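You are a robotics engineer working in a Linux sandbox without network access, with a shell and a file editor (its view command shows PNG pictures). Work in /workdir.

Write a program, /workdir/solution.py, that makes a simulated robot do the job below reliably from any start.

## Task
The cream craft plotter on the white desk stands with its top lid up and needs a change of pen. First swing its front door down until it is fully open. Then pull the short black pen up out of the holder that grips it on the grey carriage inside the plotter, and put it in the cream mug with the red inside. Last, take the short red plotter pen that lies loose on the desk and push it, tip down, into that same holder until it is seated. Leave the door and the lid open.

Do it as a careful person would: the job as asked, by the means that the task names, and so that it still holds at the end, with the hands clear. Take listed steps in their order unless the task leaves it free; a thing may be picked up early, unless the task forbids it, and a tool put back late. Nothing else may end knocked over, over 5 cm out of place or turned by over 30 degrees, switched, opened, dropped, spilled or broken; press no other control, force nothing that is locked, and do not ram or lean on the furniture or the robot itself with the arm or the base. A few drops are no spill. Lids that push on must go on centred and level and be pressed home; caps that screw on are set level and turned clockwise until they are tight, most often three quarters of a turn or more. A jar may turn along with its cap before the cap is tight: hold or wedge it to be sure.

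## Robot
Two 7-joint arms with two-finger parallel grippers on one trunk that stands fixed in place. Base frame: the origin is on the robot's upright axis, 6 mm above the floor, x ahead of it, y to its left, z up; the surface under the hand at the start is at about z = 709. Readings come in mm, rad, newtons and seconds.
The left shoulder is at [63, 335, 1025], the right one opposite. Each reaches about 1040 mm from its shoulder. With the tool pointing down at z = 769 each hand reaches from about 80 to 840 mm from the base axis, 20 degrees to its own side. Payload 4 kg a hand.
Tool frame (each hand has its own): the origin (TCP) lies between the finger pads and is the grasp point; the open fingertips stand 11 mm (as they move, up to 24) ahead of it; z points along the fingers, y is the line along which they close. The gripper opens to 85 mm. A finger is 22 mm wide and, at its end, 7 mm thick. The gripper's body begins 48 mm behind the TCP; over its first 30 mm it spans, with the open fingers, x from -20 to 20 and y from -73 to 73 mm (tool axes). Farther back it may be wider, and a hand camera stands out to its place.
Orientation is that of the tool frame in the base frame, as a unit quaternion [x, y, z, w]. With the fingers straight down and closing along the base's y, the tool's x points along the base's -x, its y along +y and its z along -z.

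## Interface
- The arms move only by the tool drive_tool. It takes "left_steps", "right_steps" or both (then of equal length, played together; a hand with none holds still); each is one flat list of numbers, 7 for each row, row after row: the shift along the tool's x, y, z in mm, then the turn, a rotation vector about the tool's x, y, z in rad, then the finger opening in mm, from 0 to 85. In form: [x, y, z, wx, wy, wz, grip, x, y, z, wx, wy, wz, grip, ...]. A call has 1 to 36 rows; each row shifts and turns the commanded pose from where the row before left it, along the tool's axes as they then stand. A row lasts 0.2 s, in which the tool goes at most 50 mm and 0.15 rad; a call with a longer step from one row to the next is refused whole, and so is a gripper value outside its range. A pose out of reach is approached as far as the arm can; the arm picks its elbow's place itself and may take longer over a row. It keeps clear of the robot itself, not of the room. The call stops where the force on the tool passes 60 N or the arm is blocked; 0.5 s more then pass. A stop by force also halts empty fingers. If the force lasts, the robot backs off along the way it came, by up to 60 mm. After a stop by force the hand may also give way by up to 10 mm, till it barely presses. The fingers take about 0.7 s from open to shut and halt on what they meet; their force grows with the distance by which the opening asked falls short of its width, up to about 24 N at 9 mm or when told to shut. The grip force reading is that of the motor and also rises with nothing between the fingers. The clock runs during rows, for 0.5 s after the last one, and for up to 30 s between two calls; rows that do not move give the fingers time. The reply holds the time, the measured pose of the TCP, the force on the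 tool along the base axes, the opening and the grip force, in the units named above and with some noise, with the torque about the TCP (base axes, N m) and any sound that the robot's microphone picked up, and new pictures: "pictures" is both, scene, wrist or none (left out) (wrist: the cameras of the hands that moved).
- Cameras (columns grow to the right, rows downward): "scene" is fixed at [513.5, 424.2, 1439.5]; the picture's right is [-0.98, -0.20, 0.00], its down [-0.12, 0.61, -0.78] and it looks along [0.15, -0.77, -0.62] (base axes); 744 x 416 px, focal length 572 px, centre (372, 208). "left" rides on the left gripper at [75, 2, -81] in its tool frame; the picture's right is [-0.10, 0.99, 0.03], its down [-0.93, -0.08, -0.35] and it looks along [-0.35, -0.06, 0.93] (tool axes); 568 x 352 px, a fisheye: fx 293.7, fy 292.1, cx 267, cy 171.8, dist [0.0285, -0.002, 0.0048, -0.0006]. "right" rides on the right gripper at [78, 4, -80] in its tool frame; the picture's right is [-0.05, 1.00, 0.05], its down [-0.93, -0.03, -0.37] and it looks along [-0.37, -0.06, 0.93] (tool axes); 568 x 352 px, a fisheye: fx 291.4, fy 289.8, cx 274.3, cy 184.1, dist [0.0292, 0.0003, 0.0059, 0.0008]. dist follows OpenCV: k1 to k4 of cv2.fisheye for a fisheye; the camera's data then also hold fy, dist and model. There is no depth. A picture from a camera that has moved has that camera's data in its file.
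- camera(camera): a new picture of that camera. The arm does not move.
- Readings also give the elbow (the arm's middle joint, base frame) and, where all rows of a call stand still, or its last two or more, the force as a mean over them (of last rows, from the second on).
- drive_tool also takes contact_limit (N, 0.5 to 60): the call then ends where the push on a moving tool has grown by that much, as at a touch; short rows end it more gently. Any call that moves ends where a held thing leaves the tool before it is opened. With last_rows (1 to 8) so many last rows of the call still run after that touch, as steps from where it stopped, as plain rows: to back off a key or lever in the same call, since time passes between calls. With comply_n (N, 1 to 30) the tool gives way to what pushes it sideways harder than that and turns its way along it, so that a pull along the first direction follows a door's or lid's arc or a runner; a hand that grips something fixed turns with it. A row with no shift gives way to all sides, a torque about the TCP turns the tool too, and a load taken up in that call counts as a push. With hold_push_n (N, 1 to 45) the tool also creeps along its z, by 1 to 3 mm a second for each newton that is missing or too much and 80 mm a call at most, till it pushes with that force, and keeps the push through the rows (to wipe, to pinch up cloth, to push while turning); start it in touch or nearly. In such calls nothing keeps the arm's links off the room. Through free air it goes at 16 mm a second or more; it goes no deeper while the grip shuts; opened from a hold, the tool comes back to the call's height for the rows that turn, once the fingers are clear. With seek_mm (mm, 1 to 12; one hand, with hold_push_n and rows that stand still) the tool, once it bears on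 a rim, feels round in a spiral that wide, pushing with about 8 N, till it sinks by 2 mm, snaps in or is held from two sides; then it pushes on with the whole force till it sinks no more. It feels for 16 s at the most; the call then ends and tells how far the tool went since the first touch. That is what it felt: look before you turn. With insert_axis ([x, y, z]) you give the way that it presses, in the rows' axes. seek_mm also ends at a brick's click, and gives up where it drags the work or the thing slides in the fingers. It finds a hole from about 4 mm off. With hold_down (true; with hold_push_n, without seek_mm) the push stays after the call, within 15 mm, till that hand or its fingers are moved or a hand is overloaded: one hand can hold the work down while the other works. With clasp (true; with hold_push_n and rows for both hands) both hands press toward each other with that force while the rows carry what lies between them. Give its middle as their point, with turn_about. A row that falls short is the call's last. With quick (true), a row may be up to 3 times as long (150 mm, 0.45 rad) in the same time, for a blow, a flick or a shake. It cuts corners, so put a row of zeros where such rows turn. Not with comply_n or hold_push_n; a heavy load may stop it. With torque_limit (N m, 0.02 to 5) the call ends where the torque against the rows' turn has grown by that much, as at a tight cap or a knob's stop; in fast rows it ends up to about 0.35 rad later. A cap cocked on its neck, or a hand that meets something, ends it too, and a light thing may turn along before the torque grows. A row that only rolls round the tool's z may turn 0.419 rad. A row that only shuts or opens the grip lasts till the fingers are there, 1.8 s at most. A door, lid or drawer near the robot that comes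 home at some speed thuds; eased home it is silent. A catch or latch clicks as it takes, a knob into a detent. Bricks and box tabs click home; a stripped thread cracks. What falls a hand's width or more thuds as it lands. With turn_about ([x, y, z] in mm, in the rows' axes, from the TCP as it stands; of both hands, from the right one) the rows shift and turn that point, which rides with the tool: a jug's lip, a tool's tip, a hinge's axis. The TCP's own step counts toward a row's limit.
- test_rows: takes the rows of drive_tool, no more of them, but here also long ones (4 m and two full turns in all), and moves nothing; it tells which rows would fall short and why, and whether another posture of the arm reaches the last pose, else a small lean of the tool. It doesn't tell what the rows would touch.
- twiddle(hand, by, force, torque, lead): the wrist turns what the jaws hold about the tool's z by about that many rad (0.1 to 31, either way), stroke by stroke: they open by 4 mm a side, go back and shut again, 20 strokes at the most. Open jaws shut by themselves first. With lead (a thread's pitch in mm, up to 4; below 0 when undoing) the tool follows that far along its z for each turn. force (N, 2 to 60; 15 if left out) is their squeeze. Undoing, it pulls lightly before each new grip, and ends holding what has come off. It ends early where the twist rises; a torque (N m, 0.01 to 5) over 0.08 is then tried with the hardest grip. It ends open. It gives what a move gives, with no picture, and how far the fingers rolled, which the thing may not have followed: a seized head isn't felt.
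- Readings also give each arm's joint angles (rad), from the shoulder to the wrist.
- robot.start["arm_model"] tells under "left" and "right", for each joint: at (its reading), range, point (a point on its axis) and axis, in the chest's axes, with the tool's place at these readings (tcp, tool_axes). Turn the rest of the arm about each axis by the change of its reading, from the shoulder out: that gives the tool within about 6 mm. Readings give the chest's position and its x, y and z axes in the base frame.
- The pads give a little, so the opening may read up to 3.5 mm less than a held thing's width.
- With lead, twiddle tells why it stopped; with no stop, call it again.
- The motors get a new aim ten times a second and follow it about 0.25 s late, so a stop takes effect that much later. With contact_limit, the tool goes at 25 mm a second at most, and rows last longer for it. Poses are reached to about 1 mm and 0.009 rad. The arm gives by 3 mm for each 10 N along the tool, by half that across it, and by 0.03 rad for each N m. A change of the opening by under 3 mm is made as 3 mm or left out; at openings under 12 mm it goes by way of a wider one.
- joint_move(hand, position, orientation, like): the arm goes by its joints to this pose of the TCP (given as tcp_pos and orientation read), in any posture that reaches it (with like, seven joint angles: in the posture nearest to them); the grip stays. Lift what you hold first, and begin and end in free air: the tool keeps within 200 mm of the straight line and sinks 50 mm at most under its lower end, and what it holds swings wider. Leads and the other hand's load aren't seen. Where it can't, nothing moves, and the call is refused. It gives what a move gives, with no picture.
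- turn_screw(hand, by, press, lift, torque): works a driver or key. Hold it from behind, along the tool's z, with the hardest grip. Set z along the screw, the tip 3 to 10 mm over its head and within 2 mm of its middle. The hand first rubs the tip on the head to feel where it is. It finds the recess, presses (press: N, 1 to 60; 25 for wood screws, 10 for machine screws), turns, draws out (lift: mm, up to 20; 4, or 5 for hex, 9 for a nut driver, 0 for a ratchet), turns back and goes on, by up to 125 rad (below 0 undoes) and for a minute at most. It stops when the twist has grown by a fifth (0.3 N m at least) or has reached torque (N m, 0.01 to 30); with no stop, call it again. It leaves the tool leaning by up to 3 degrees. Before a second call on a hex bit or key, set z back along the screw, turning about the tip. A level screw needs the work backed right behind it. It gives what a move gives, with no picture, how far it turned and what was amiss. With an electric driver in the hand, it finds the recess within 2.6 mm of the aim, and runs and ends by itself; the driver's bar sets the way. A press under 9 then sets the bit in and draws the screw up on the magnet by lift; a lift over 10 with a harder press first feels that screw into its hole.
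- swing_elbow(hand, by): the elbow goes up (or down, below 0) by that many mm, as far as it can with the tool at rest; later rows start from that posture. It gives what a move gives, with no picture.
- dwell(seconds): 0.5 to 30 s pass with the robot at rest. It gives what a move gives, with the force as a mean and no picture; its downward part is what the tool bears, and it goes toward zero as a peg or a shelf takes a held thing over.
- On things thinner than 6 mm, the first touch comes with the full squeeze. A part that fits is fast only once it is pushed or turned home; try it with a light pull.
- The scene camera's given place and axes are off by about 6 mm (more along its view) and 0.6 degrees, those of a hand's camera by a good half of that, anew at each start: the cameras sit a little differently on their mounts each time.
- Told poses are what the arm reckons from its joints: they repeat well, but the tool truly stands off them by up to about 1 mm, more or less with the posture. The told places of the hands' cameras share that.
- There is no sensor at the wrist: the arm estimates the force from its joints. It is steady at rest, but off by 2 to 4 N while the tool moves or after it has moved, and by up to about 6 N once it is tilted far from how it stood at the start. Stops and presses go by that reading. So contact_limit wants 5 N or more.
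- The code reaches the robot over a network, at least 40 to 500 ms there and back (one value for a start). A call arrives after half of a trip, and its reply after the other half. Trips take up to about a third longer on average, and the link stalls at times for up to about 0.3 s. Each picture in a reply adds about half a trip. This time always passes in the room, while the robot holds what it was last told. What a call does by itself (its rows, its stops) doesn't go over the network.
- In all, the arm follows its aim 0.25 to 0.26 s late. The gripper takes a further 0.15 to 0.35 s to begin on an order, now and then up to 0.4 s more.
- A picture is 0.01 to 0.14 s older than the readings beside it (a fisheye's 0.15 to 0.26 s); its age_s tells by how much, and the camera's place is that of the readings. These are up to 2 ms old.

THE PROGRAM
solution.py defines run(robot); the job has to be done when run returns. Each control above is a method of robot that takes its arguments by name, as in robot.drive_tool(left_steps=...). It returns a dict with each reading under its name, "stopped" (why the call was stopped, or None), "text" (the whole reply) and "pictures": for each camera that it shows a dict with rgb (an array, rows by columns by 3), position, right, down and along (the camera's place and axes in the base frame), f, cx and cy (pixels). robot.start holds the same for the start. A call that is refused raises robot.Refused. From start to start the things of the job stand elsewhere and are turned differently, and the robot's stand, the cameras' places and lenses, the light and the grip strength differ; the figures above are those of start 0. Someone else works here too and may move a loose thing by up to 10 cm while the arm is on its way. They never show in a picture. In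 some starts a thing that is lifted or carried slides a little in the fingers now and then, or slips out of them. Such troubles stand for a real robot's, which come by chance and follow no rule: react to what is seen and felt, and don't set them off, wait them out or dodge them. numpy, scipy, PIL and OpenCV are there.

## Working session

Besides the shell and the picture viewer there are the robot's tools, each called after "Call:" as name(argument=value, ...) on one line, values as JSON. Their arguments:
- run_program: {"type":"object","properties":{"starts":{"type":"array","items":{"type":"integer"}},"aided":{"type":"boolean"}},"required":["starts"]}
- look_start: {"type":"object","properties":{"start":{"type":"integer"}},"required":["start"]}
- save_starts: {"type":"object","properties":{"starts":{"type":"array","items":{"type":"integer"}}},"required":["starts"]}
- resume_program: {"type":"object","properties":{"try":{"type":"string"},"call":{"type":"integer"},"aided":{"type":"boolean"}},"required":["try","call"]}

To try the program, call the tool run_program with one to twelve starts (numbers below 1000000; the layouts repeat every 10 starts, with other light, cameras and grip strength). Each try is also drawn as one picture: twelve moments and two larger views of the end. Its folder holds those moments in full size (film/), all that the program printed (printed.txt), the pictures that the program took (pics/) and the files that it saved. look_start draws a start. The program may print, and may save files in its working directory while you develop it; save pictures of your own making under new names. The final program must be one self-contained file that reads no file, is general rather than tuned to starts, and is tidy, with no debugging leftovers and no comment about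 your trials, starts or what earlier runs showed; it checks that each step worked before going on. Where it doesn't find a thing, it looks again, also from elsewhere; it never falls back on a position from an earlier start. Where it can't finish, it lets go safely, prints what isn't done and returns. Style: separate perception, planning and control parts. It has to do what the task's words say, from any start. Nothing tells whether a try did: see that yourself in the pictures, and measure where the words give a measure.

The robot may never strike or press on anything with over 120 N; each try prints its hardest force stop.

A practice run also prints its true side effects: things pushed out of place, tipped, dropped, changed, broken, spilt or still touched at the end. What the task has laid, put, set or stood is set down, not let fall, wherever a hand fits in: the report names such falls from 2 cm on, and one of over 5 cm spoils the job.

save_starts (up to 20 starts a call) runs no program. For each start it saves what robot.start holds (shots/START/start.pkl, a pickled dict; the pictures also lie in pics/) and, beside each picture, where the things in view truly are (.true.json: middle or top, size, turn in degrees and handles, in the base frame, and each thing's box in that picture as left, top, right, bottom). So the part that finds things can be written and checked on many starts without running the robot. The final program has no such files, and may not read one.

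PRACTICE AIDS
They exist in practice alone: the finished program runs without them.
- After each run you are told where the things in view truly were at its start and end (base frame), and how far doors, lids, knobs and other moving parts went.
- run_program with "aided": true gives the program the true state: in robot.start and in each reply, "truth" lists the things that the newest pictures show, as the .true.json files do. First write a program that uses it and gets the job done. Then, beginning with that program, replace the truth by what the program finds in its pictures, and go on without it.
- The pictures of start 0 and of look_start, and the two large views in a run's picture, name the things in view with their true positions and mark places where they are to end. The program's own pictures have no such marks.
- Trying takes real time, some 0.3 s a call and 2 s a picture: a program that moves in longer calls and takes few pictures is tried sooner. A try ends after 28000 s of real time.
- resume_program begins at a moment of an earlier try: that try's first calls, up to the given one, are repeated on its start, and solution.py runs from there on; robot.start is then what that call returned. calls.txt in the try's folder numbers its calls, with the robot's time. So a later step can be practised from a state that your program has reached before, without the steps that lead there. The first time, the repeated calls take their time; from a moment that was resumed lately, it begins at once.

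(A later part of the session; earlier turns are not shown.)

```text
0, 705.0]}, {'name': 'pen holder', 'top': [851.0, -74.0, 712.0], 'size': [11.0, 11.0], 'yaw': -94.0}, {'name': 'headphone cord', 'centre': [459.0, -342.0, 687.0], 'corners': [[497.0, -467.0, 687.0], [439.0, -230.0, 686.0], [400.0, -248.0, 686.0], [481.0, -472.0, 688.0]], 'top_z': 690.0}, {'name': 'store flyer', 'centre': [328.0, -339.0, 685.0], 'corners': [[405.0, -320.0, 685.0], [351.0, -263.0, 685.0], [251.0, -359.0, 685.0], [305.0, -416.0, 685.0]], 'top_z': 686.0, 'own_corners': [[351.0, -263.0, 685.0], [251.0, -359.0, 685.0], [305.0, -416.0, 685.0], [405.0, -320.0, 685.0]], 'lies_open': 1.0}, {'name': 'birthday coupon', 'centre': [352.0, -368.0, 686.0], 'corners': [[409.0, -346.0, 685.0], [357.0, -307.0, 685.0], [295.0, -390.0, 686.0], [346.0, -429.0, 685.0]], 'top_z': 687.0, 'own_corners': [[357.0, -307.0, 685.0], [295.0, -390.0, 686.0], [346.0, -429.0, 685.0], [409.0, -346.0, 685.0]], 'lies_open': 1.0}, {'name': 'receipt', 'centre': [330.0, -366.0, 686.0], 'corners': [[377.0, -339.0, 685.0], [334.0, -312.0, 686.0], [282.0, -394.0, 685.0], [326.0, -421.0, 685.0]], 'top_z': 686.0, 'own_corners': [[334.0, -312.0, 686.0], [282.0, -394.0, 685.0], [326.0, -421.0, 685.0], [377.0, -339.0, 685.0]], 'lies_open': 1.0}, {'name': 'headphone jack plug', 'centre': [482.0, -426.0, 688.0], 'size': [31.0, 6.0, 6.0], 'yaw': -99.0, 'tilt': 6, 'foot_top_z': [684.0, 691.0]}, {'name': 'headphones', 'centre': [573.0, -375.0, 698.0], 'size': [141.0, 93.0, 26.0], 'yaw': -98.0, 'tilt': 0, 'foot_top_z': [685.0, 711.0]}, {'name': 'glasses case flap', 'centre': [367.0, -483.0, 725.0], 'handles': [[371.0, -458.0, 715.0]], 'moves': 'turns', 'axis': [0.98, -0.18, 0.0], 'pivot': [362.0, -508.0, 725.0], 'now': -0.0, 'shut_open': [0.0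, 140.0]}, {'name': 'glasses case', 'centre': [368.0, -476.0, 705.0], 'size': [84.0, 139.0, 41.0], 'yaw': -100.0, 'tilt': 0, 'foot_top_z': [685.0, 726.0]}, {'name': 'mint box', 'centre': [468.0, -504.0, 690.0], 'size': [49.0, 30.0, 11.0], 'yaw': -66.0, 'tilt': 0, 'foot_top_z': [685.0, 696.0]}, {'name': 'sea postcard', 'centre': [645.0, -422.0, 685.0], 'size': [86.0, 66.0, 1.0], 'yaw': -86.0, 'tilt': 0, 'foot_top_z': [685.0, 685.0]}, {'name': 'envelope', 'centre': [234.0, -495.0, 693.0], 'corners': [[299.0, -442.0, 693.0], [210.0, -415.0, 693.0], [169.0, -547.0, 692.0], [258.0, -574.0, 693.0]], 'top_z': 693.0, 'own_corners': [[210.0, -415.0, 693.0], [169.0, -547.0, 692.0], [258.0, -574.0, 693.0], [299.0, -442.0, 693.0]], 'lies_open': 1.0}], 'pictures': {}}

start 2: the program ran to its end; ended at 81 s after 41 calls; force stops 0; side effects: none; picture: runs/007_start2/film.png
truly, at the start (base frame, mm): plotter front door middle [822.0, 279.0, 797.0], turned to 0.0 degrees (shut 0.0, open 88.0); plotter pen middle [956.0, 220.0, 799.0], turned -49.0 degrees; heart mug middle [843.0, -91.0, 781.0], turned 43.0 degrees; plotter pen middle [821.0, -276.0, 736.0], turned 41.0 degrees; pen holder top [956.0, 220.0, 757.0], turned -49.0 degrees; padded floral pouch middle [332.0, 627.0, 758.0]; spiral coloring book middle [333.0, 626.0, 738.0], turned -57.0 degrees; stiff dust cover middle [571.0, 670.0, 881.0], turned -49.0 degrees; drawing pad middle [333.0, 623.0, 730.0], turned -56.0 degrees; charging cable plug middle [503.0, 623.0, 731.0], turned 41.0 degrees; tablet cover middle [469.0, 445.0, 739.0], turned to -0.0 degrees (shut 0.0, open 150.0); tablet middle [469.0, 445.0, 732.0], turned -53.0 degrees
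truly, at the end (base frame, mm): plotter front door middle [784.0, 246.0, 749.0], turned to 88.0 degrees (shut 0.0, open 88.0); plotter pen middle [956.0, 220.0, 799.0], turned -49.0 degrees; heart mug middle [843.0, -91.0, 781.0], turned 43.0 degrees; plotter pen middle [821.0, -276.0, 736.0], turned 41.0 degrees; pen holder top [956.0, 220.0, 757.0], turned -49.0 degrees; headphone cord middle [887.0, -283.0, 730.0]; birthday coupon middle [806.0, -375.0, 729.0], its own corners [[765.0, -325.0, 729.0], [780.0, -433.0, 729.0], [848.0, -424.0, 728.0], [832.0, -316.0, 728.0]], 100% lying open; store flyer middle [766.0, -370.0, 728.0], its own corners [[726.0, -296.0, 728.0], [723.0, -442.0, 728.0], [806.0, -444.0, 728.0], [809.0, -297.0, 728.0]], 100% lying open; receipt middle [787.0, -389.0, 729.0], its own corners [[749.0, -345.0, 729.0], [772.0, -445.0, 729.0], [826.0, -432.0, 728.0], [803.0, -333.0, 728.0]], 100% lying open; headphones middle [975.0, -210.0, 741.0], turned -53.0 degrees; headphone jack plug middle [962.0, -344.0, 731.0], turned -69.0 degrees; glasses case flap middle [902.0, -447.0, 768.0], turned to -0.0 degrees (shut 0.0, open 140.0); glasses case middle [898.0, -441.0, 749.0], turned -55.0 degrees; mint box middle [992.0, -385.0, 734.0], turned -17.0 degrees; postcard box middle [851.0, -374.0, 575.0], turned -59.0 degrees; sea postcard middle [1063.0, -193.0, 728.0], turned -41.0 degrees
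truly, parts that move: plotter front door turns from 0 (shut) to 88 (open) degrees: 0 at the start, 0 to 88 on the way, 88 at the end; tablet cover turns from 0 (shut) to 150 (open) degrees: -0 at the start, -0 to -0 on the way, -0 at the end; plotter lid turns from 0 (shut) to 92 (open) degrees: 92 at the start, 92 to 92 on the way, 92 at the end; plotter power key slides from 0 (shut) to 2 (open) mm: -0 at the start, -0 to -0 on the way, -0 at the end; plotter heart key slides from 0 (shut) to 2 (open) mm: -0 at the start, -0 to -0 on the way, -0 at the end; plotter star key slides from 0 (shut) to 2 (open) mm: -0 at the start, -0 to -0 on the way, -0 at the end; plotter slider slides from -34 (shut) to 34 (open) mm: 0 at the start, 0 to 0 on the way, 0 at the end; plotter pen holder slides from 0 (shut) to 9 (open) mm: -0 at the start, -0 to -0 on the way, -0 at the end
': 0, 'foot_top_z': [728.0, 834.0]}, {'name': 'plotter pen', 'centre': [821.0, -276.0, 736.0], 'size': [17.0, 17.0, 84.0], 'yaw': 41.0, 'tilt': 94, 'foot_top_z': [722.0, 750.0]}, {'name': 'pen holder', 'top': [956.0, 220.0, 757.0], 'size': [12.0, 12.0], 'yaw': -49.0}, {'name': 'headphone cord', 'centre': [887.0, -283.0, 730.0], 'corners': [[995.0, -346.0, 729.0], [815.0, -187.0, 729.0], [781.0, -220.0, 729.0], [956.0, -366.0, 729.0]], 'top_z': 733.0}, {'name': 'birthday coupon', 'centre': [806.0, -375.0, 729.0], 'corners': [[832.0, -316.0, 728.0], [765.0, -325.0, 729.0], [780.0, -433.0, 729.0], [848.0, -424.0, 728.0]], 'top_z': 730.0, 'own_corners': [[765.0, -325.0, 729.0], [780.0, -433.0, 729.0], [848.0, -424.0, 728.0], [832.0, -316.0, 728.0]], 'lies_open': 1.0}, {'name': 'store flyer', 'centre': [766.0, -370.0, 728.0], 'corners': [[809.0, -297.0, 728.0], [726.0, -296.0, 728.0], [723.0, -442.0, 728.0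], [806.0, -444.0, 728.0]], 'top_z': 729.0, 'own_corners': [[726.0, -296.0, 728.0], [723.0, -442.0, 728.0], [806.0, -444.0, 728.0], [809.0, -297.0, 728.0]], 'lies_open': 1.0}, {'name': 'receipt', 'centre': [787.0, -389.0, 729.0], 'corners': [[803.0, -333.0, 728.0], [749.0, -345.0, 729.0], [772.0, -445.0, 729.0], [826.0, -432.0, 728.0]], 'top_z': 729.0, 'own_corners': [[749.0, -345.0, 729.0], [772.0, -445.0, 729.0], [826.0, -432.0, 728.0], [803.0, -333.0, 728.0]], 'lies_open': 1.0}, {'name': 'headphones', 'centre': [975.0, -210.0, 741.0], 'size': [153.0, 100.0, 26.0], 'yaw': -53.0, 'tilt': 0, 'foot_top_z': [728.0, 754.0]}, {'name': 'headphone jack plug', 'centre': [962.0, -344.0, 731.0], 'size': [33.0, 6.0, 6.0], 'yaw': -69.0, 'tilt': 1, 'foot_top_z': [728.0, 734.0]}, {'name': 'glasses case flap', 'centre': [902.0, -447.0, 768.0], 'handles': [[887.0, -426.0, 759.0]], 'moves': 'turns', 'axis': [0.82, 0.57, 0.0], 'pivot': [917.0, -468.0, 769.0], 'now': -0.0, 'shut_open': [0.0, 140.0]}, {'name': 'glasses case', 'centre': [898.0, -441.0, 749.0], 'size': [84.0, 139.0, 41.0], 'yaw': -55.0, 'tilt': 0, 'foot_top_z': [728.0, 769.0]}, {'name': 'mint box', 'centre': [992.0, -385.0, 734.0], 'size': [45.0, 27.0, 11.0], 'yaw': -17.0, 'tilt': 0, 'foot_top_z': [728.0, 739.0]}, {'name': 'postcard box', 'centre': [851.0, -374.0, 575.0], 'size': [165.0, 103.0, 22.0], 'yaw': -59.0, 'tilt': 0, 'foot_top_z': [564.0, 586.0]}, {'name': 'sea postcard', 'centre': [1063.0, -193.0, 728.0], 'size': [91.0, 72.0, 1.0], 'yaw': -41.0, 'tilt': 0, 'foot_top_z': [728.0, 729.0]}], 'pictures': {}}

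start 4: the program ran to its end; ended at 65 s after 39 calls; force stops 0; side effects: none; picture: runs/007_start4/film.png
truly, at the start (base frame, mm): plotter front door middle [897.0, 71.0, 776.0], turned to 0.0 degrees (shut 0.0, open 88.0); plotter pen middle [951.0, -61.0, 778.0], turned -93.0 degrees; heart mug middle [725.0, -190.0, 760.0], turned 153.0 degrees; plotter pen middle [515.0, -245.0, 716.0], turned 0.0 degrees; pen holder top [951.0, -61.0, 737.0], turned -93.0 degrees; store flyer middle [419.0, -343.0, 709.0], its own corners [[441.0, -264.0, 709.0], [340.0, -364.0, 709.0], [397.0, -421.0, 709.0], [497.0, -321.0, 709.0]], 100% lying open; receipt middle [421.0, -370.0, 709.0], its own corners [[424.0, -314.0, 709.0], [372.0, -399.0, 709.0], [418.0, -427.0, 709.0], [469.0, -342.0, 709.0]], 100% lying open; birthday coupon middle [444.0, -371.0, 710.0], its own corners [[448.0, -308.0, 709.0], [386.0, -394.0, 710.0], [440.0, -433.0, 709.0], [502.0, -347.0, 709.0]], 100% lying open
truly, at the end (base frame, mm): plotter front door middle [849.0, 73.0, 729.0], turned to 88.0 degrees (shut 0.0, open 88.0); plotter pen middle [951.0, -61.0, 778.0], turned -93.0 degrees; heart mug middle [725.0, -190.0, 760.0], turned 153.0 degrees; plotter pen middle [515.0, -245.0, 716.0], turned 0.0 degrees; pen holder top [951.0, -61.0, 737.0], turned -93.0 degrees; headphone cord middle [562.0, -364.0, 710.0]; store flyer middle [419.0, -343.0, 709.0], its own corners [[441.0, -264.0, 709.0], [340.0, -364.0, 709.0], [397.0, -421.0, 709.0], [497.0, -321.0, 709.0]], 100% lying open; birthday coupon middle [444.0, -371.0, 710.0], its own corners [[448.0, -308.0, 709.0], [386.0, -394.0, 710.0], [440.0, -433.0, 709.0], [502.0, -347.0, 709.0]], 100%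 lying open; receipt middle [421.0, -370.0, 709.0], its own corners [[424.0, -314.0, 709.0], [372.0, -399.0, 709.0], [418.0, -427.0, 709.0], [469.0, -342.0, 709.0]], 100% lying open; headphones middle [672.0, -375.0, 722.0], turned -97.0 degrees; headphone jack plug middle [573.0, -458.0, 711.0], turned -113.0 degrees; glasses case flap middle [461.0, -489.0, 750.0], turned to -0.0 degrees (shut 0.0, open 140.0); glasses case middle [462.0, -482.0, 730.0], turned -99.0 degrees; postcard box middle [467.0, -383.0, 563.0], turned -96.0 degrees; mint box middle [565.0, -507.0, 714.0], turned -61.0 degrees; note card box middle [469.0, -390.0, 535.0], turned -102.0 degrees
truly, parts that move: plotter front door turns from 0 (shut) to 88 (open) degrees: 0 at the start, 0 to 88 on the way, 88 at the end; glasses case flap turns from 0 (shut) to 140 (open) degrees: -0 at the start, -0 to -0 on the way, -0 at the end; plotter power key slides from 0 (shut) to 2 (open) mm: -0 at the start, -0 to -0 on the way, -0 at the end; plotter heart key slides from 0 (shut) to 2 (open) mm: -0 at the start, -0 to -0 on the way, -0 at the end; plotter pen holder slides from 0 (shut) to 9 (open) mm: -0 at the start, -0 to -0 on the way, -0 at the end; plotter slider slides from -33 (shut) to 33 (open) mm: 0 at the start, 0 to 0 on the way, 0 at the end; plotter star key slides from 0 (shut) to 2 (open) mm: -0 at the start, -0 to -0 on the way, -0 at the end; plotter lid turns from 0 (shut) to 92 (open) degrees: 92 at the start, 92 to 92 on the way, 92 at the end
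, 'foot_top_z': [708.0, 811.0]}, {'name': 'plotter pen', 'centre': [515.0, -245.0, 716.0], 'size': [17.0, 17.0, 82.0], 'yaw': 0.0, 'tilt': 95, 'foot_top_z': [702.0, 731.0]}, {'name': 'pen holder', 'top': [951.0, -61.0, 737.0], 'size': [12.0, 12.0], 'yaw': -93.0}, {'name': 'headphone cord', 'centre': [562.0, -364.0, 710.0], 'corners': [[596.0, -480.0, 710.0], [577.0, -249.0, 710.0], [530.0, -248.0, 710.0], [558.0, -472.0, 710.0]], 'top_z': 713.0}, {'name': 'store flyer', 'centre': [419.0, -343.0, 709.0], 'corners': [[497.0, -321.0, 709.0], [441.0, -264.0, 709.0], [340.0, -364.0, 709.0], [397.0, -421.0, 709.0]], 'top_z': 709.0, 'own_corners': [[441.0, -264.0, 709.0], [340.0, -364.0, 709.0], [397.0, -421.0, 709.0], [497.0, -321.0, 709.0]], 'lies_open': 1.0}, {'name': 'birthday coupon', 'centre': [444.0, -371.0, 710.0], 'corners': [[502.0, -347.0, 709.0], [448.0, -308.0, 709.0], [386.0, -394.0, 710.0], [440.0, -433.0, 709.0]], 'top_z': 710.0, 'own_corners': [[448.0, -308.0, 709.0], [386.0, -394.0, 710.0], [440.0, -433.0, 709.0], [502.0, -347.0, 709.0]], 'lies_open': 1.0}, {'name': 'receipt', 'centre': [421.0, -370.0, 709.0], 'corners': [[469.0, -342.0, 709.0], [424.0, -314.0, 709.0], [372.0, -399.0, 709.0], [418.0, -427.0, 709.0]], 'top_z': 710.0, 'own_corners': [[424.0, -314.0, 709.0], [372.0, -399.0, 709.0], [418.0, -427.0, 709.0], [469.0, -342.0, 709.0]], 'lies_open': 1.0}, {'name': 'headphones', 'centre': [672.0, -375.0, 722.0], 'size': [144.0, 97.0, 27.0], 'yaw': -97.0, 'tilt': 0, 'foot_top_z': [708.0, 735.0]}, {'name': 'headphone jack plug', 'centre': [573.0, -458.0, 711.0], 'size': [32.0, 6.0, 6.0], 'yaw': -113.0, 'tilt': 2, 'foot_top_z': [708.0, 714.0]}, {'name': 'glasses case flap', 'centre': [461.0, -489.0, 750.0], 'handles': [[465.0, -463.0, 740.0]], 'moves': 'turns',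 'axis': [0.99, -0.16, 0.0], 'pivot': [457.0, -516.0, 751.0], 'now': -0.0, 'shut_open': [0.0, 140.0]}, {'name': 'glasses case', 'centre': [462.0, -482.0, 730.0], 'size': [87.0, 144.0, 43.0], 'yaw': -99.0, 'tilt': 0, 'foot_top_z': [708.0, 751.0]}, {'name': 'postcard box', 'centre': [467.0, -383.0, 563.0], 'size': [168.0, 101.0, 23.0], 'yaw': -96.0, 'tilt': 0, 'foot_top_z': [552.0, 575.0]}, {'name': 'mint box', 'centre': [565.0, -507.0, 714.0], 'size': [45.0, 27.0, 11.0], 'yaw': -61.0, 'tilt': 0, 'foot_top_z': [708.0, 720.0]}, {'name': 'note card box', 'centre': [469.0, -390.0, 535.0], 'size': [164.0, 108.0, 33.0], 'yaw': -102.0, 'tilt': 0, 'foot_top_z': [519.0, 552.0]}], 'pictures': {}}

start 5: the program ran to its end; ended at 55 s after 39 calls; force stops 0; side effects: none; picture: runs/007_start5/film.png
truly, at the start (base frame, mm): plotter front door middle [912.0, 165.0, 782.0], turned to 0.0 degrees (shut 0.0, open 88.0); plotter pen middle [984.0, 40.0, 784.0], turned -85.0 degrees; heart mug middle [703.0, -121.0, 760.0], turned -14.0 degrees; plotter pen middle [576.0, -205.0, 722.0], turned -1.0 degrees; pen holder top [984.0, 40.0, 743.0], turned -85.0 degrees; store flyer middle [489.0, -317.0, 714.0], its own corners [[501.0, -235.0, 714.0], [413.0, -349.0, 714.0], [478.0, -399.0, 714.0], [566.0, -284.0, 714.0]], 100% lying open; receipt middle [496.0, -344.0, 715.0], its own corners [[491.0, -287.0, 715.0], [451.0, -380.0, 715.0], [500.0, -401.0, 714.0], [540.0, -309.0, 714.0]], 100% lying open; birthday coupon middle [519.0, -344.0, 715.0], its own corners [[515.0, -281.0, 715.0], [464.0, -376.0, 715.0], [523.0, -407.0, 714.0], [574.0, -313.0, 714.0]], 100% lying open
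truly, at the end (base frame, mm): plotter front door middle [863.0, 161.0, 735.0], turned to 88.0 degrees (shut 0.0, open 88.0); plotter pen middle [984.0, 40.0, 784.0], turned -85.0 degrees; heart mug middle [703.0, -121.0, 760.0], turned -14.0 degrees; plotter pen middle [576.0, -205.0, 722.0], turned -1.0 degrees; pen holder top [984.0, 40.0, 743.0], turned -85.0 degrees; headphone cord middle [636.0, -319.0, 716.0]; store flyer middle [489.0, -317.0, 714.0], its own corners [[501.0, -235.0, 714.0], [413.0, -349.0, 714.0], [478.0, -399.0, 714.0], [566.0, -284.0, 714.0]], 100% lying open; birthday coupon middle [519.0, -344.0, 715.0], its own corners [[515.0, -281.0, 715.0], [464.0, -376.0, 715.0], [523.0, -407.0, 714.0], [574.0, -313.0, 714.0]], 100% lying open; receipt middle [496.0, -344.0, 715.0], its own corners [[491.0, -287.0, 715.0], [451.0, -380.0, 715.0], [500.0, -401.0, 714.0], [540.0, -309.0, 714.0]], 100% lying open; headphones middle [748.0, -313.0, 727.0], turned -89.0 degrees; headphone jack plug middle [660.0, -411.0, 717.0], turned -105.0 degrees; glasses case flap middle [552.0, -457.0, 754.0], turned to -0.0 degrees (shut 0.0, open 140.0); glasses case middle [552.0, -450.0, 734.0], turned -91.0 degrees; mint box middle [658.0, -462.0, 721.0], turned -51.0 degrees; postcard box middle [516.0, -372.0, 566.0], turned -66.0 degrees; sea postcard middle [828.0, -351.0, 714.0], turned -77.0 degrees
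truly, parts that move: plotter front door turns from 0 (shut) to 88 (open) degrees: 0 at the start, 0 to 88 on the way, 88 at the end; plotter power key slides from 0 (shut) to 2 (open) mm: -0 at the start, -0 to -0 on the way, -0 at the end; plotter heart key slides from 0 (shut) to 2 (open) mm: -0 at the start, -0 to -0 on the way, -0 at the end; plotter pen holder slides from 0 (shut) to 9 (open) mm: -0 at the start, -0 to -0 on the way, -0 at the end; plotter star key slides from 0 (shut) to 2 (open) mm: -0 at the start, -0 to -0 on the way, -0 at the end; plotter slider slides from -34 (shut) to 34 (open) mm: 0 at the start, 0 to 0 on the way, 0 at the end; plotter lid turns from 0 (shut) to 92 (open) degrees: 92 at the start, 92 to 92 on the way, 92 at the end; plotter carriage slides from 0 (shut) to 278 (open) mm: 0 at the start, 0 to 0 on the way, 0 at the end
lt': 0, 'foot_top_z': [714.0, 805.0]}, {'name': 'plotter pen', 'centre': [576.0, -205.0, 722.0], 'size': [17.0, 17.0, 83.0], 'yaw': -1.0, 'tilt': 95, 'foot_top_z': [707.0, 737.0]}, {'name': 'pen holder', 'top': [984.0, 40.0, 743.0], 'size': [12.0, 12.0], 'yaw': -85.0}, {'name': 'headphone cord', 'centre': [636.0, -319.0, 716.0], 'corners': [[688.0, -429.0, 716.0], [635.0, -200.0, 715.0], [588.0, -207.0, 715.0], [641.0, -427.0, 715.0]], 'top_z': 719.0}, {'name': 'store flyer', 'centre': [489.0, -317.0, 714.0], 'corners': [[566.0, -284.0, 714.0], [501.0, -235.0, 714.0], [413.0, -349.0, 714.0], [478.0, -399.0, 714.0]], 'top_z': 715.0, 'own_corners': [[501.0, -235.0, 714.0], [413.0, -349.0, 714.0], [478.0, -399.0, 714.0], [566.0, -284.0, 714.0]], 'lies_open': 1.0}, {'name': 'birthday coupon', 'centre': [519.0, -344.0, 715.0], 'corners': [[574.0, -313.0, 714.0], [515.0, -281.0, 715.0], [464.0, -376.0, 715.0],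 [523.0, -407.0, 714.0]], 'top_z': 716.0, 'own_corners': [[515.0, -281.0, 715.0], [464.0, -376.0, 715.0], [523.0, -407.0, 714.0], [574.0, -313.0, 714.0]], 'lies_open': 1.0}, {'name': 'receipt', 'centre': [496.0, -344.0, 715.0], 'corners': [[540.0, -309.0, 714.0], [491.0, -287.0, 715.0], [451.0, -380.0, 715.0], [500.0, -401.0, 714.0]], 'top_z': 715.0, 'own_corners': [[491.0, -287.0, 715.0], [451.0, -380.0, 715.0], [500.0, -401.0, 714.0], [540.0, -309.0, 714.0]], 'lies_open': 1.0}, {'name': 'headphones', 'centre': [748.0, -313.0, 727.0], 'size': [149.0, 98.0, 26.0], 'yaw': -89.0, 'tilt': 0, 'foot_top_z': [714.0, 740.0]}, {'name': 'headphone jack plug', 'centre': [660.0, -411.0, 717.0], 'size': [33.0, 6.0, 6.0], 'yaw': -105.0, 'tilt': 2, 'foot_top_z': [714.0, 720.0]}, {'name': 'glasses case flap', 'centre': [552.0, -457.0, 754.0], 'handles': [[553.0, -432.0, 744.0]], 'moves': 'turns', 'axis': [1.0, -0.02, 0.0], 'pivot': [552.0, -483.0, 754.0], 'now': -0.0, 'shut_open': [0.0, 140.0]}, {'name': 'glasses case', 'centre': [552.0, -450.0, 734.0], 'size': [84.0, 138.0, 41.0], 'yaw': -91.0, 'tilt': 0, 'foot_top_z': [714.0, 755.0]}, {'name': 'mint box', 'centre': [658.0, -462.0, 721.0], 'size': [48.0, 29.0, 11.0], 'yaw': -51.0, 'tilt': 5, 'foot_top_z': [714.0, 727.0]}, {'name': 'postcard box', 'centre': [516.0, -372.0, 566.0], 'size': [174.0, 105.0, 23.0], 'yaw': -66.0, 'tilt': 0, 'foot_top_z': [555.0, 577.0]}, {'name': 'sea postcard', 'centre': [828.0, -351.0, 714.0], 'size': [91.0, 67.0, 1.0], 'yaw': -77.0, 'tilt': 0, 'foot_top_z': [714.0, 714.0]}], 'pictures': {}}

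start 6: the program ran to its end; ended at 56 s after 30 calls; force stops 0; side effects: none; picture: runs/007_start6/film.png
truly, at the start (base frame, mm): plotter front door middle [857.0, 232.0, 775.0], turned to 0.0 degrees (shut 0.0, open 88.0); plotter pen middle [989.0, 180.0, 777.0], turned -47.0 degrees; heart mug middle [877.0, -131.0, 759.0], turned -135.0 degrees; plotter pen middle [824.0, -263.0, 716.0], turned 42.0 degrees; pen holder top [989.0, 180.0, 736.0], turned -47.0 degrees; tablet cover middle [507.0, 380.0, 718.0], turned to -0.0 degrees (shut 0.0, open 150.0); tablet middle [507.0, 380.0, 712.0], turned -51.0 degrees; stiff dust cover middle [598.0, 603.0, 857.0], turned -47.0 degrees; vinyl scraper card middle [759.0, 434.0, 814.0], turned -54.0 degrees; weeding pick middle [784.0, 432.0, 831.0], turned -62.0 degrees; sewing machine middle [602.0, 623.0, 851.0], turned -47.0 degrees; grid craft mat middle [730.0, 139.0, 709.0], turned -46.0 degrees; padded floral pouch middle [368.0, 552.0, 737.0]; charging cable plug middle [534.0, 555.0, 711.0], turned 43.0 degrees; spiral coloring book middle [368.0, 551.0, 717.0], turned -55.0 degrees
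truly, at the end (base frame, mm): plotter front door middle [821.0, 199.0, 728.0], turned to 88.0 degrees (shut 0.0, open 88.0); plotter pen middle [989.0, 180.0, 777.0], turned -47.0 degrees; heart mug middle [877.0, -131.0, 759.0], turned -135.0 degrees; plotter pen middle [824.0, -263.0, 716.0], turned 42.0 degrees; pen holder top [989.0, 180.0, 736.0], turned -47.0 degrees; headphone cord middle [941.0, -310.0, 710.0]; store flyer middle [827.0, -400.0, 708.0], its own corners [[785.0, -330.0, 708.0], [789.0, -472.0, 708.0], [869.0, -470.0, 708.0], [866.0, -328.0, 708.0]], 100% lying open; birthday coupon middle [865.0, -402.0, 709.0], its own corners [[823.0, -356.0, 708.0], [843.0, -460.0, 709.0], [908.0, -448.0, 708.0], [888.0, -343.0, 708.0]], 100% lying open; receipt middle [849.0, -417.0, 709.0], its own corners [[810.0, -376.0, 709.0], [837.0, -472.0, 708.0], [888.0, -458.0, 708.0], [861.0, -362.0, 708.0]], 100% lying open; headphones middle [1022.0, -236.0, 720.0], turned -51.0 degrees; headphone jack plug middle [1017.0, -367.0, 711.0], turned -67.0 degrees; glasses case flap middle [963.0, -470.0, 749.0], turned to -0.0 degrees (shut 0.0, open 140.0); glasses case middle [958.0, -464.0, 729.0], turned -53.0 degrees; postcard box middle [905.0, -382.0, 561.0], turned -32.0 degrees; mint box middle [1047.0, -406.0, 714.0], turned -15.0 degrees; note card box middle [913.0, -384.0, 534.0], turned -38.0 degrees
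truly, parts that move: plotter front door turns from 0 (shut) to 88 (open) degrees: 0 at the start, 0 to 88 on the way, 88 at the end; tablet cover turns from 0 (shut) to 150 (open) degrees: -0 at the start, -0 to -0 on the way, -0 at the end; plotter power key slides from 0 (shut) to 2 (open) mm: -0 at the start, -0 to -0 on the way, -0 at the end; plotter heart key slides from 0 (shut) to 2 (open) mm: -0 at the start, -0 to -0 on the way, -0 at the end; plotter pen holder slides from 0 (shut) to 9 (open) mm: -0 at the start, -0 to -0 on the way, -0 at the end; plotter slider slides from -33 (shut) to 33 (open) mm: 0 at the start, 0 to 0 on the way, 0 at the end; plotter star key slides from 0 (shut) to 2 (open) mm: -0 at the start, -0 to -0 on the way, -0 at the end; plotter lid turns from 0 (shut) to 92 (open) degrees: 92 at the start, 92 to 92 on the way, 92 at the end
'foot_top_z': [708.0, 810.0]}, {'name': 'plotter pen', 'centre': [824.0, -263.0, 716.0], 'size': [17.0, 17.0, 82.0], 'yaw': 42.0, 'tilt': 95, 'foot_top_z': [701.0, 730.0]}, {'name': 'pen holder', 'top': [989.0, 180.0, 736.0], 'size': [12.0, 12.0], 'yaw': -47.0}, {'name': 'headphone cord', 'centre': [941.0, -310.0, 710.0], 'corners': [[1049.0, -365.0, 709.0], [868.0, -220.0, 709.0], [836.0, -254.0, 709.0], [1014.0, -388.0, 709.0]], 'top_z': 713.0}, {'name': 'store flyer', 'centre': [827.0, -400.0, 708.0], 'corners': [[866.0, -328.0, 708.0], [785.0, -330.0, 708.0], [789.0, -472.0, 708.0], [869.0, -470.0, 708.0]], 'top_z': 709.0, 'own_corners': [[785.0, -330.0, 708.0], [789.0, -472.0, 708.0], [869.0, -470.0, 708.0], [866.0, -328.0, 708.0]], 'lies_open': 1.0}, {'name': 'birthday coupon', 'centre': [865.0, -402.0, 709.0], 'corners': [[888.0, -343.0, 708.0], [823.0, -356.0, 708.0], [843.0, -460.0, 709.0], [908.0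, -448.0, 708.0]], 'top_z': 710.0, 'own_corners': [[823.0, -356.0, 708.0], [843.0, -460.0, 709.0], [908.0, -448.0, 708.0], [888.0, -343.0, 708.0]], 'lies_open': 1.0}, {'name': 'receipt', 'centre': [849.0, -417.0, 709.0], 'corners': [[861.0, -362.0, 708.0], [810.0, -376.0, 709.0], [837.0, -472.0, 708.0], [888.0, -458.0, 708.0]], 'top_z': 709.0, 'own_corners': [[810.0, -376.0, 709.0], [837.0, -472.0, 708.0], [888.0, -458.0, 708.0], [861.0, -362.0, 708.0]], 'lies_open': 1.0}, {'name': 'headphones', 'centre': [1022.0, -236.0, 720.0], 'size': [155.0, 95.0, 25.0], 'yaw': -51.0, 'tilt': 0, 'foot_top_z': [708.0, 733.0]}, {'name': 'headphone jack plug', 'centre': [1017.0, -367.0, 711.0], 'size': [32.0, 6.0, 6.0], 'yaw': -67.0, 'tilt': 2, 'foot_top_z': [708.0, 714.0]}, {'name': 'glasses case flap', 'centre': [963.0, -470.0, 749.0], 'handles': [[947.0, -449.0, 739.0]], 'moves': 'turns', 'axis': [0.8, 0.61, 0.0], 'pivot': [979.0, -491.0, 750.0], 'now': -0.0, 'shut_open': [0.0, 140.0]}, {'name': 'glasses case', 'centre': [958.0, -464.0, 729.0], 'size': [87.0, 143.0, 42.0], 'yaw': -53.0, 'tilt': 0, 'foot_top_z': [708.0, 750.0]}, {'name': 'postcard box', 'centre': [905.0, -382.0, 561.0], 'size': [167.0, 102.0, 23.0], 'yaw': -32.0, 'tilt': 0, 'foot_top_z': [550.0, 573.0]}, {'name': 'mint box', 'centre': [1047.0, -406.0, 714.0], 'size': [46.0, 28.0, 12.0], 'yaw': -15.0, 'tilt': 0, 'foot_top_z': [708.0, 719.0]}, {'name': 'note card box', 'centre': [913.0, -384.0, 534.0], 'size': [172.0, 108.0, 30.0], 'yaw': -38.0, 'tilt': 0, 'foot_top_z': [519.0, 550.0]}], 'pictures': {}}

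start 7: the program ran to its end; ended at 53 s after 39 calls; force stops 0; side effects: none; picture: runs/007_start7/film.png
truly, at the start (base frame, mm): plotter front door middle [809.0, 187.0, 772.0], turned to 0.0 degrees (shut 0.0, open 88.0); plotter pen middle [883.0, 66.0, 774.0], turned -84.0 degrees; heart mug middle [611.0, -120.0, 756.0], turned 12.0 degrees; plotter pen middle [499.0, -254.0, 713.0], turned 6.0 degrees; pen holder top [883.0, 66.0, 733.0], turned -84.0 degrees; grid craft mat middle [652.0, 190.0, 706.0], turned -83.0 degrees; store flyer middle [404.0, -299.0, 705.0], its own corners [[413.0, -217.0, 705.0], [330.0, -333.0, 705.0], [395.0, -380.0, 705.0], [478.0, -265.0, 705.0]], 100% lying open; birthday coupon middle [433.0, -325.0, 706.0], its own corners [[428.0, -263.0, 705.0], [380.0, -357.0, 706.0], [439.0, -387.0, 705.0], [487.0, -293.0, 705.0]], 100% lying open
truly, at the end (base frame, mm): plotter front door middle [761.0, 182.0, 725.0], turned to 88.0 degrees (shut 0.0, open 88.0); plotter pen middle [883.0, 66.0, 774.0], turned -84.0 degrees; heart mug middle [611.0, -120.0, 756.0], turned 12.0 degrees; plotter pen middle [499.0, -254.0, 713.0], turned 6.0 degrees; pen holder top [883.0, 66.0, 733.0], turned -84.0 degrees; headphone cord middle [549.0, -296.0, 707.0]; birthday coupon middle [433.0, -325.0, 706.0], its own corners [[428.0, -263.0, 705.0], [380.0, -357.0, 706.0], [439.0, -387.0, 705.0], [487.0, -293.0, 705.0]], 100% lying open; store flyer middle [404.0, -299.0, 705.0], its own corners [[413.0, -217.0, 705.0], [330.0, -333.0, 705.0], [395.0, -380.0, 705.0], [478.0, -265.0, 705.0]], 100% lying open; receipt middle [411.0, -325.0, 706.0], its own corners [[404.0, -269.0, 706.0], [367.0, -362.0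, 705.0], [417.0, -382.0, 705.0], [454.0, -289.0, 705.0]], 100% lying open; headphones middle [658.0, -288.0, 717.0], turned -88.0 degrees; headphone jack plug middle [575.0, -387.0, 708.0], turned -104.0 degrees; glasses case flap middle [469.0, -436.0, 744.0], turned to -0.0 degrees (shut 0.0, open 140.0); glasses case middle [469.0, -429.0, 725.0], turned -90.0 degrees; mint box middle [575.0, -436.0, 711.0], turned -52.0 degrees; postcard box middle [445.0, -327.0, 559.0], turned -91.0 degrees; sea postcard middle [739.0, -323.0, 705.0], turned -76.0 degrees
truly, parts that move: plotter front door turns from 0 (shut) to 88 (open) degrees: 0 at the start, 0 to 88 on the way, 88 at the end; glasses case flap turns from 0 (shut) to 140 (open) degrees: -0 at the start, -0 to -0 on the way, -0 at the end; plotter power key slides from 0 (shut) to 2 (open) mm: -0 at the start, -0 to -0 on the way, -0 at the end; plotter heart key slides from 0 (shut) to 2 (open) mm: -0 at the start, -0 to -0 on the way, -0 at the end; plotter pen holder slides from 0 (shut) to 9 (open) mm: -0 at the start, -0 to -0 on the way, -0 at the end; plotter slider slides from -33 (shut) to 33 (open) mm: 0 at the start, 0 to 0 on the way, 0 at the end; plotter star key slides from 0 (shut) to 2 (open) mm: -0 at the start, -0 to -0 on the way, -0 at the end; plotter lid turns from 0 (shut) to 92 (open) degrees: 92 at the start, 92 to 92 on the way, 92 at the end
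'tilt': 0, 'foot_top_z': [705.0, 807.0]}, {'name': 'plotter pen', 'centre': [499.0, -254.0, 713.0], 'size': [17.0, 17.0, 81.0], 'yaw': 6.0, 'tilt': 94, 'foot_top_z': [699.0, 726.0]}, {'name': 'pen holder', 'top': [883.0, 66.0, 733.0], 'size': [12.0, 12.0], 'yaw': -84.0}, {'name': 'headphone cord', 'centre': [549.0, -296.0, 707.0], 'corners': [[600.0, -407.0, 706.0], [545.0, -180.0, 706.0], [499.0, -187.0, 706.0], [557.0, -401.0, 706.0]], 'top_z': 710.0}, {'name': 'birthday coupon', 'centre': [433.0, -325.0, 706.0], 'corners': [[487.0, -293.0, 705.0], [428.0, -263.0, 705.0], [380.0, -357.0, 706.0], [439.0, -387.0, 705.0]], 'top_z': 707.0, 'own_corners': [[428.0, -263.0, 705.0], [380.0, -357.0, 706.0], [439.0, -387.0, 705.0], [487.0, -293.0, 705.0]], 'lies_open': 1.0}, {'name': 'store flyer', 'centre': [404.0, -299.0, 705.0], 'corners': [[478.0, -265.0, 705.0], [413.0, -217.0, 705.0], [330.0, -333.0, 705.0], [395.0, -380.0, 705.0]], 'top_z': 706.0, 'own_corners': [[413.0, -217.0, 705.0], [330.0, -333.0, 705.0], [395.0, -380.0, 705.0], [478.0, -265.0, 705.0]], 'lies_open': 1.0}, {'name': 'receipt', 'centre': [411.0, -325.0, 706.0], 'corners': [[454.0, -289.0, 705.0], [404.0, -269.0, 706.0], [367.0, -362.0, 705.0], [417.0, -382.0, 705.0]], 'top_z': 706.0, 'own_corners': [[404.0, -269.0, 706.0], [367.0, -362.0, 705.0], [417.0, -382.0, 705.0], [454.0, -289.0, 705.0]], 'lies_open': 1.0}, {'name': 'headphones', 'centre': [658.0, -288.0, 717.0], 'size': [146.0, 94.0, 25.0], 'yaw': -88.0, 'tilt': 0, 'foot_top_z': [705.0, 730.0]}, {'name': 'headphone jack plug', 'centre': [575.0, -387.0, 708.0], 'size': [32.0, 6.0, 6.0], 'yaw': -104.0, 'tilt': 1, 'foot_top_z': [705.0, 711.0]}, {'name': 'glasses case flap', 'centre': [469.0, -436.0, 744.0], 'handles': [[469.0, -411.0, 734.0]], 'moves':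 'turns', 'axis': [1.0, 0.0, 0.0], 'pivot': [469.0, -461.0, 744.0], 'now': -0.0, 'shut_open': [0.0, 140.0]}, {'name': 'glasses case', 'centre': [469.0, -429.0, 725.0], 'size': [81.0, 134.0, 40.0], 'yaw': -90.0, 'tilt': 0, 'foot_top_z': [705.0, 745.0]}, {'name': 'mint box', 'centre': [575.0, -436.0, 711.0], 'size': [44.0, 26.0, 11.0], 'yaw': -52.0, 'tilt': 0, 'foot_top_z': [705.0, 716.0]}, {'name': 'postcard box', 'centre': [445.0, -327.0, 559.0], 'size': [165.0, 101.0, 23.0], 'yaw': -91.0, 'tilt': 0, 'foot_top_z': [548.0, 570.0]}, {'name': 'sea postcard', 'centre': [739.0, -323.0, 705.0], 'size': [93.0, 67.0, 1.0], 'yaw': -76.0, 'tilt': 0, 'foot_top_z': [705.0, 705.0]}], 'pictures': {}}

start 8: the program ran to its end; ended at 65 s after 37 calls; force stops 1, the hardest at 62 N; side effects: plotter was pushed out of place; picture: runs/007_start8/film.png
truly, at the start (base frame, mm): plotter front door middle [839.0, 161.0, 775.0], turned to 0.0 degrees (shut 0.0, open 88.0); plotter pen middle [915.0, 41.0, 777.0], turned -83.0 degrees; heart mug middle [646.0, -144.0, 757.0], turned 165.0 degrees; plotter pen middle [538.0, -282.0, 716.0], turned 7.0 degrees; pen holder top [915.0, 41.0, 736.0], turned -83.0 degrees; store flyer middle [444.0, -328.0, 709.0], its own corners [[452.0, -247.0, 708.0], [371.0, -363.0, 708.0], [436.0, -409.0, 708.0], [517.0, -293.0, 708.0]], 100% lying open; birthday coupon middle [474.0, -356.0, 711.0], its own corners [[468.0, -294.0, 709.0], [422.0, -389.0, 710.0], [481.0, -418.0, 714.0], [527.0, -323.0, 708.0]], 100% lying open; receipt middle [451.0, -354.0, 709.0], its own corners [[444.0, -299.0, 709.0], [409.0, -391.0, 709.0], [458.0, -410.0, 708.0], [493.0, -318.0, 709.0]], 100% lying open; headphone cord middle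 [588.0, -323.0, 710.0]; glasses case flap middle [511.0, -467.0, 752.0], turned to -0.0 degrees (shut 0.0, open 140.0); headphones middle [695.0, -315.0, 721.0], turned -87.0 degrees; grid craft mat middle [683.0, 161.0, 709.0], turned -83.0 degrees; glasses case middle [511.0, -458.0, 731.0], turned -90.0 degrees; headphone jack plug middle [615.0, -413.0, 711.0], turned -103.0 degrees; mint box middle [616.0, -462.0, 714.0], turned -51.0 degrees; candle lid middle [700.0, -493.0, 783.0], turned -145.0 degrees
truly, at the end (base frame, mm): plotter front door middle [774.0, 114.0, 775.0], turned to 0.0 degrees (shut 0.0, open 88.0); plotter pen middle [882.0, 21.0, 777.0], turned -66.0 degrees; heart mug middle [646.0, -144.0, 757.0], turned 165.0 degrees; plotter pen middle [538.0, -282.0, 716.0], turned 7.0 degrees; pen holder top [882.0, 21.0, 736.0], turned -66.0 degrees; headphone cord middle [588.0, -323.0, 710.0]; store flyer middle [444.0, -328.0, 709.0], its own corners [[452.0, -247.0, 708.0], [371.0, -363.0, 708.0], [436.0, -409.0, 708.0], [517.0, -293.0, 708.0]], 100% lying open; birthday coupon middle [474.0, -356.0, 711.0], its own corners [[468.0, -294.0, 709.0], [422.0, -389.0, 710.0], [481.0, -418.0, 714.0], [527.0, -323.0, 708.0]], 100% lying open; receipt middle [451.0, -354.0, 709.0], its own corners [[444.0, -299.0, 709.0], [409.0, -391.0, 709.0], [458.0, -410.0, 708.0], [493.0, -318.0, 709.0]], 100% lying open; headphones middle [695.0, -315.0, 721.0], turned -87.0 degrees; headphone jack plug middle [615.0, -413.0, 711.0], turned -103.0 degrees; glasses case flap middle [511.0, -467.0, 752.0], turned to -0.0 degrees (shut 0.0, open 140.0); glasses case middle [511.0, -458.0, 731.0], turned -90.0 degrees; mint box middle [616.0, -462.0, 714.0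], turned -51.0 degrees; postcard box middle [490.0, -368.0, 564.0], turned -68.0 degrees; sea postcard middle [777.0, -348.0, 708.0], turned -75.0 degrees
truly, parts that move: plotter front door turns from 0 (shut) to 88 (open) degrees: 0 at the start, 0 to 0.1 on the way, 0 at the end; glasses case flap turns from 0 (shut) to 140 (open) degrees: -0 at the start, -0 to -0 on the way, -0 at the end; plotter power key slides from 0 (shut) to 2 (open) mm: -0 at the start, -0 to -0 on the way, -0 at the end; plotter heart key slides from 0 (shut) to 2 (open) mm: -0 at the start, -0 to -0 on the way, -0 at the end; plotter pen holder slides from 0 (shut) to 8 (open) mm: -0 at the start, -0 to -0 on the way, -0 at the end; plotter slider slides from -33 (shut) to 33 (open) mm: 0 at the start, 0 to 0 on the way, -0 at the end; plotter star key slides from 0 (shut) to 2 (open) mm: -0 at the start, -0 to -0 on the way, -0 at the end; tablet cover turns from 0 (shut) to 150 (open) degrees: -0 at the start, -0 to -0 on the way, -0 at the end
 'tilt': 0, 'foot_top_z': [708.0, 807.0]}, {'name': 'plotter pen', 'centre': [538.0, -282.0, 716.0], 'size': [17.0, 17.0, 81.0], 'yaw': 7.0, 'tilt': 94, 'foot_top_z': [703.0, 729.0]}, {'name': 'pen holder', 'top': [882.0, 21.0, 736.0], 'size': [12.0, 12.0], 'yaw': -66.0}, {'name': 'headphone cord', 'centre': [588.0, -323.0, 710.0], 'corners': [[641.0, -433.0, 709.0], [582.0, -208.0, 709.0], [536.0, -216.0, 710.0], [600.0, -430.0, 710.0]], 'top_z': 713.0}, {'name': 'store flyer', 'centre': [444.0, -328.0, 709.0], 'corners': [[517.0, -293.0, 708.0], [452.0, -247.0, 708.0], [371.0, -363.0, 708.0], [436.0, -409.0, 708.0]], 'top_z': 709.0, 'own_corners': [[452.0, -247.0, 708.0], [371.0, -363.0, 708.0], [436.0, -409.0, 708.0], [517.0, -293.0, 708.0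]], 'lies_open': 1.0}, {'name': 'birthday coupon', 'centre': [474.0, -356.0, 711.0], 'corners': [[527.0, -323.0, 708.0], [468.0, -294.0, 709.0], [422.0, -389.0, 710.0], [481.0, -418.0, 714.0]], 'top_z': 715.0, 'own_corners': [[468.0, -294.0, 709.0], [422.0, -389.0, 710.0], [481.0, -418.0, 714.0], [527.0, -323.0, 708.0]], 'lies_open': 1.0}, {'name': 'receipt', 'centre': [451.0, -354.0, 709.0], 'corners': [[493.0, -318.0, 709.0], [444.0, -299.0, 709.0], [409.0, -391.0, 709.0], [458.0, -410.0, 708.0]], 'top_z': 710.0, 'own_corners': [[444.0, -299.0, 709.0], [409.0, -391.0, 709.0], [458.0, -410.0, 708.0], [493.0, -318.0, 709.0]], 'lies_open': 1.0}, {'name': 'headphones', 'centre': [695.0, -315.0, 721.0], 'size': [143.0, 91.0, 26.0], 'yaw': -87.0, 'tilt': 0, 'foot_top_z': [708.0, 734.0]}, {'name': 'headphone jack plug', 'centre': [615.0, -413.0, 711.0], 'size': [32.0, 6.0, 6.0], 'yaw': -103.0, 'tilt': 2, 'foot_top_z': [708.0, 714.0]}, {'name': 'glasses case flap', 'centre': [511.0, -467.0, 752.0], 'handles': [[511.0, -439.0, 743.0]], 'moves': 'turns', 'axis': [1.0, 0.0, 0.0], 'pivot': [511.0, -494.0, 751.0], 'now': -0.0, 'shut_open': [0.0, 140.0]}, {'name': 'glasses case', 'centre': [511.0, -458.0, 731.0], 'size': [90.0, 149.0, 44.0], 'yaw': -90.0, 'tilt': 2, 'foot_top_z': [708.0, 755.0]}, {'name': 'mint box', 'centre': [616.0, -462.0, 714.0], 'size': [44.0, 26.0, 12.0], 'yaw': -51.0, 'tilt': 0, 'foot_top_z': [708.0, 720.0]}, {'name': 'postcard box', 'centre': [490.0, -368.0, 564.0], 'size': [172.0, 99.0, 24.0], 'yaw': -68.0, 'tilt': 0, 'foot_top_z': [553.0, 576.0]}, {'name': 'sea postcard', 'centre': [777.0, -348.0, 708.0], 'size': [93.0, 68.0, 1.0], 'yaw': -75.0, 'tilt': 0, 'foot_top_z': [708.0, 709.0]}], 'pictures': {}}
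```

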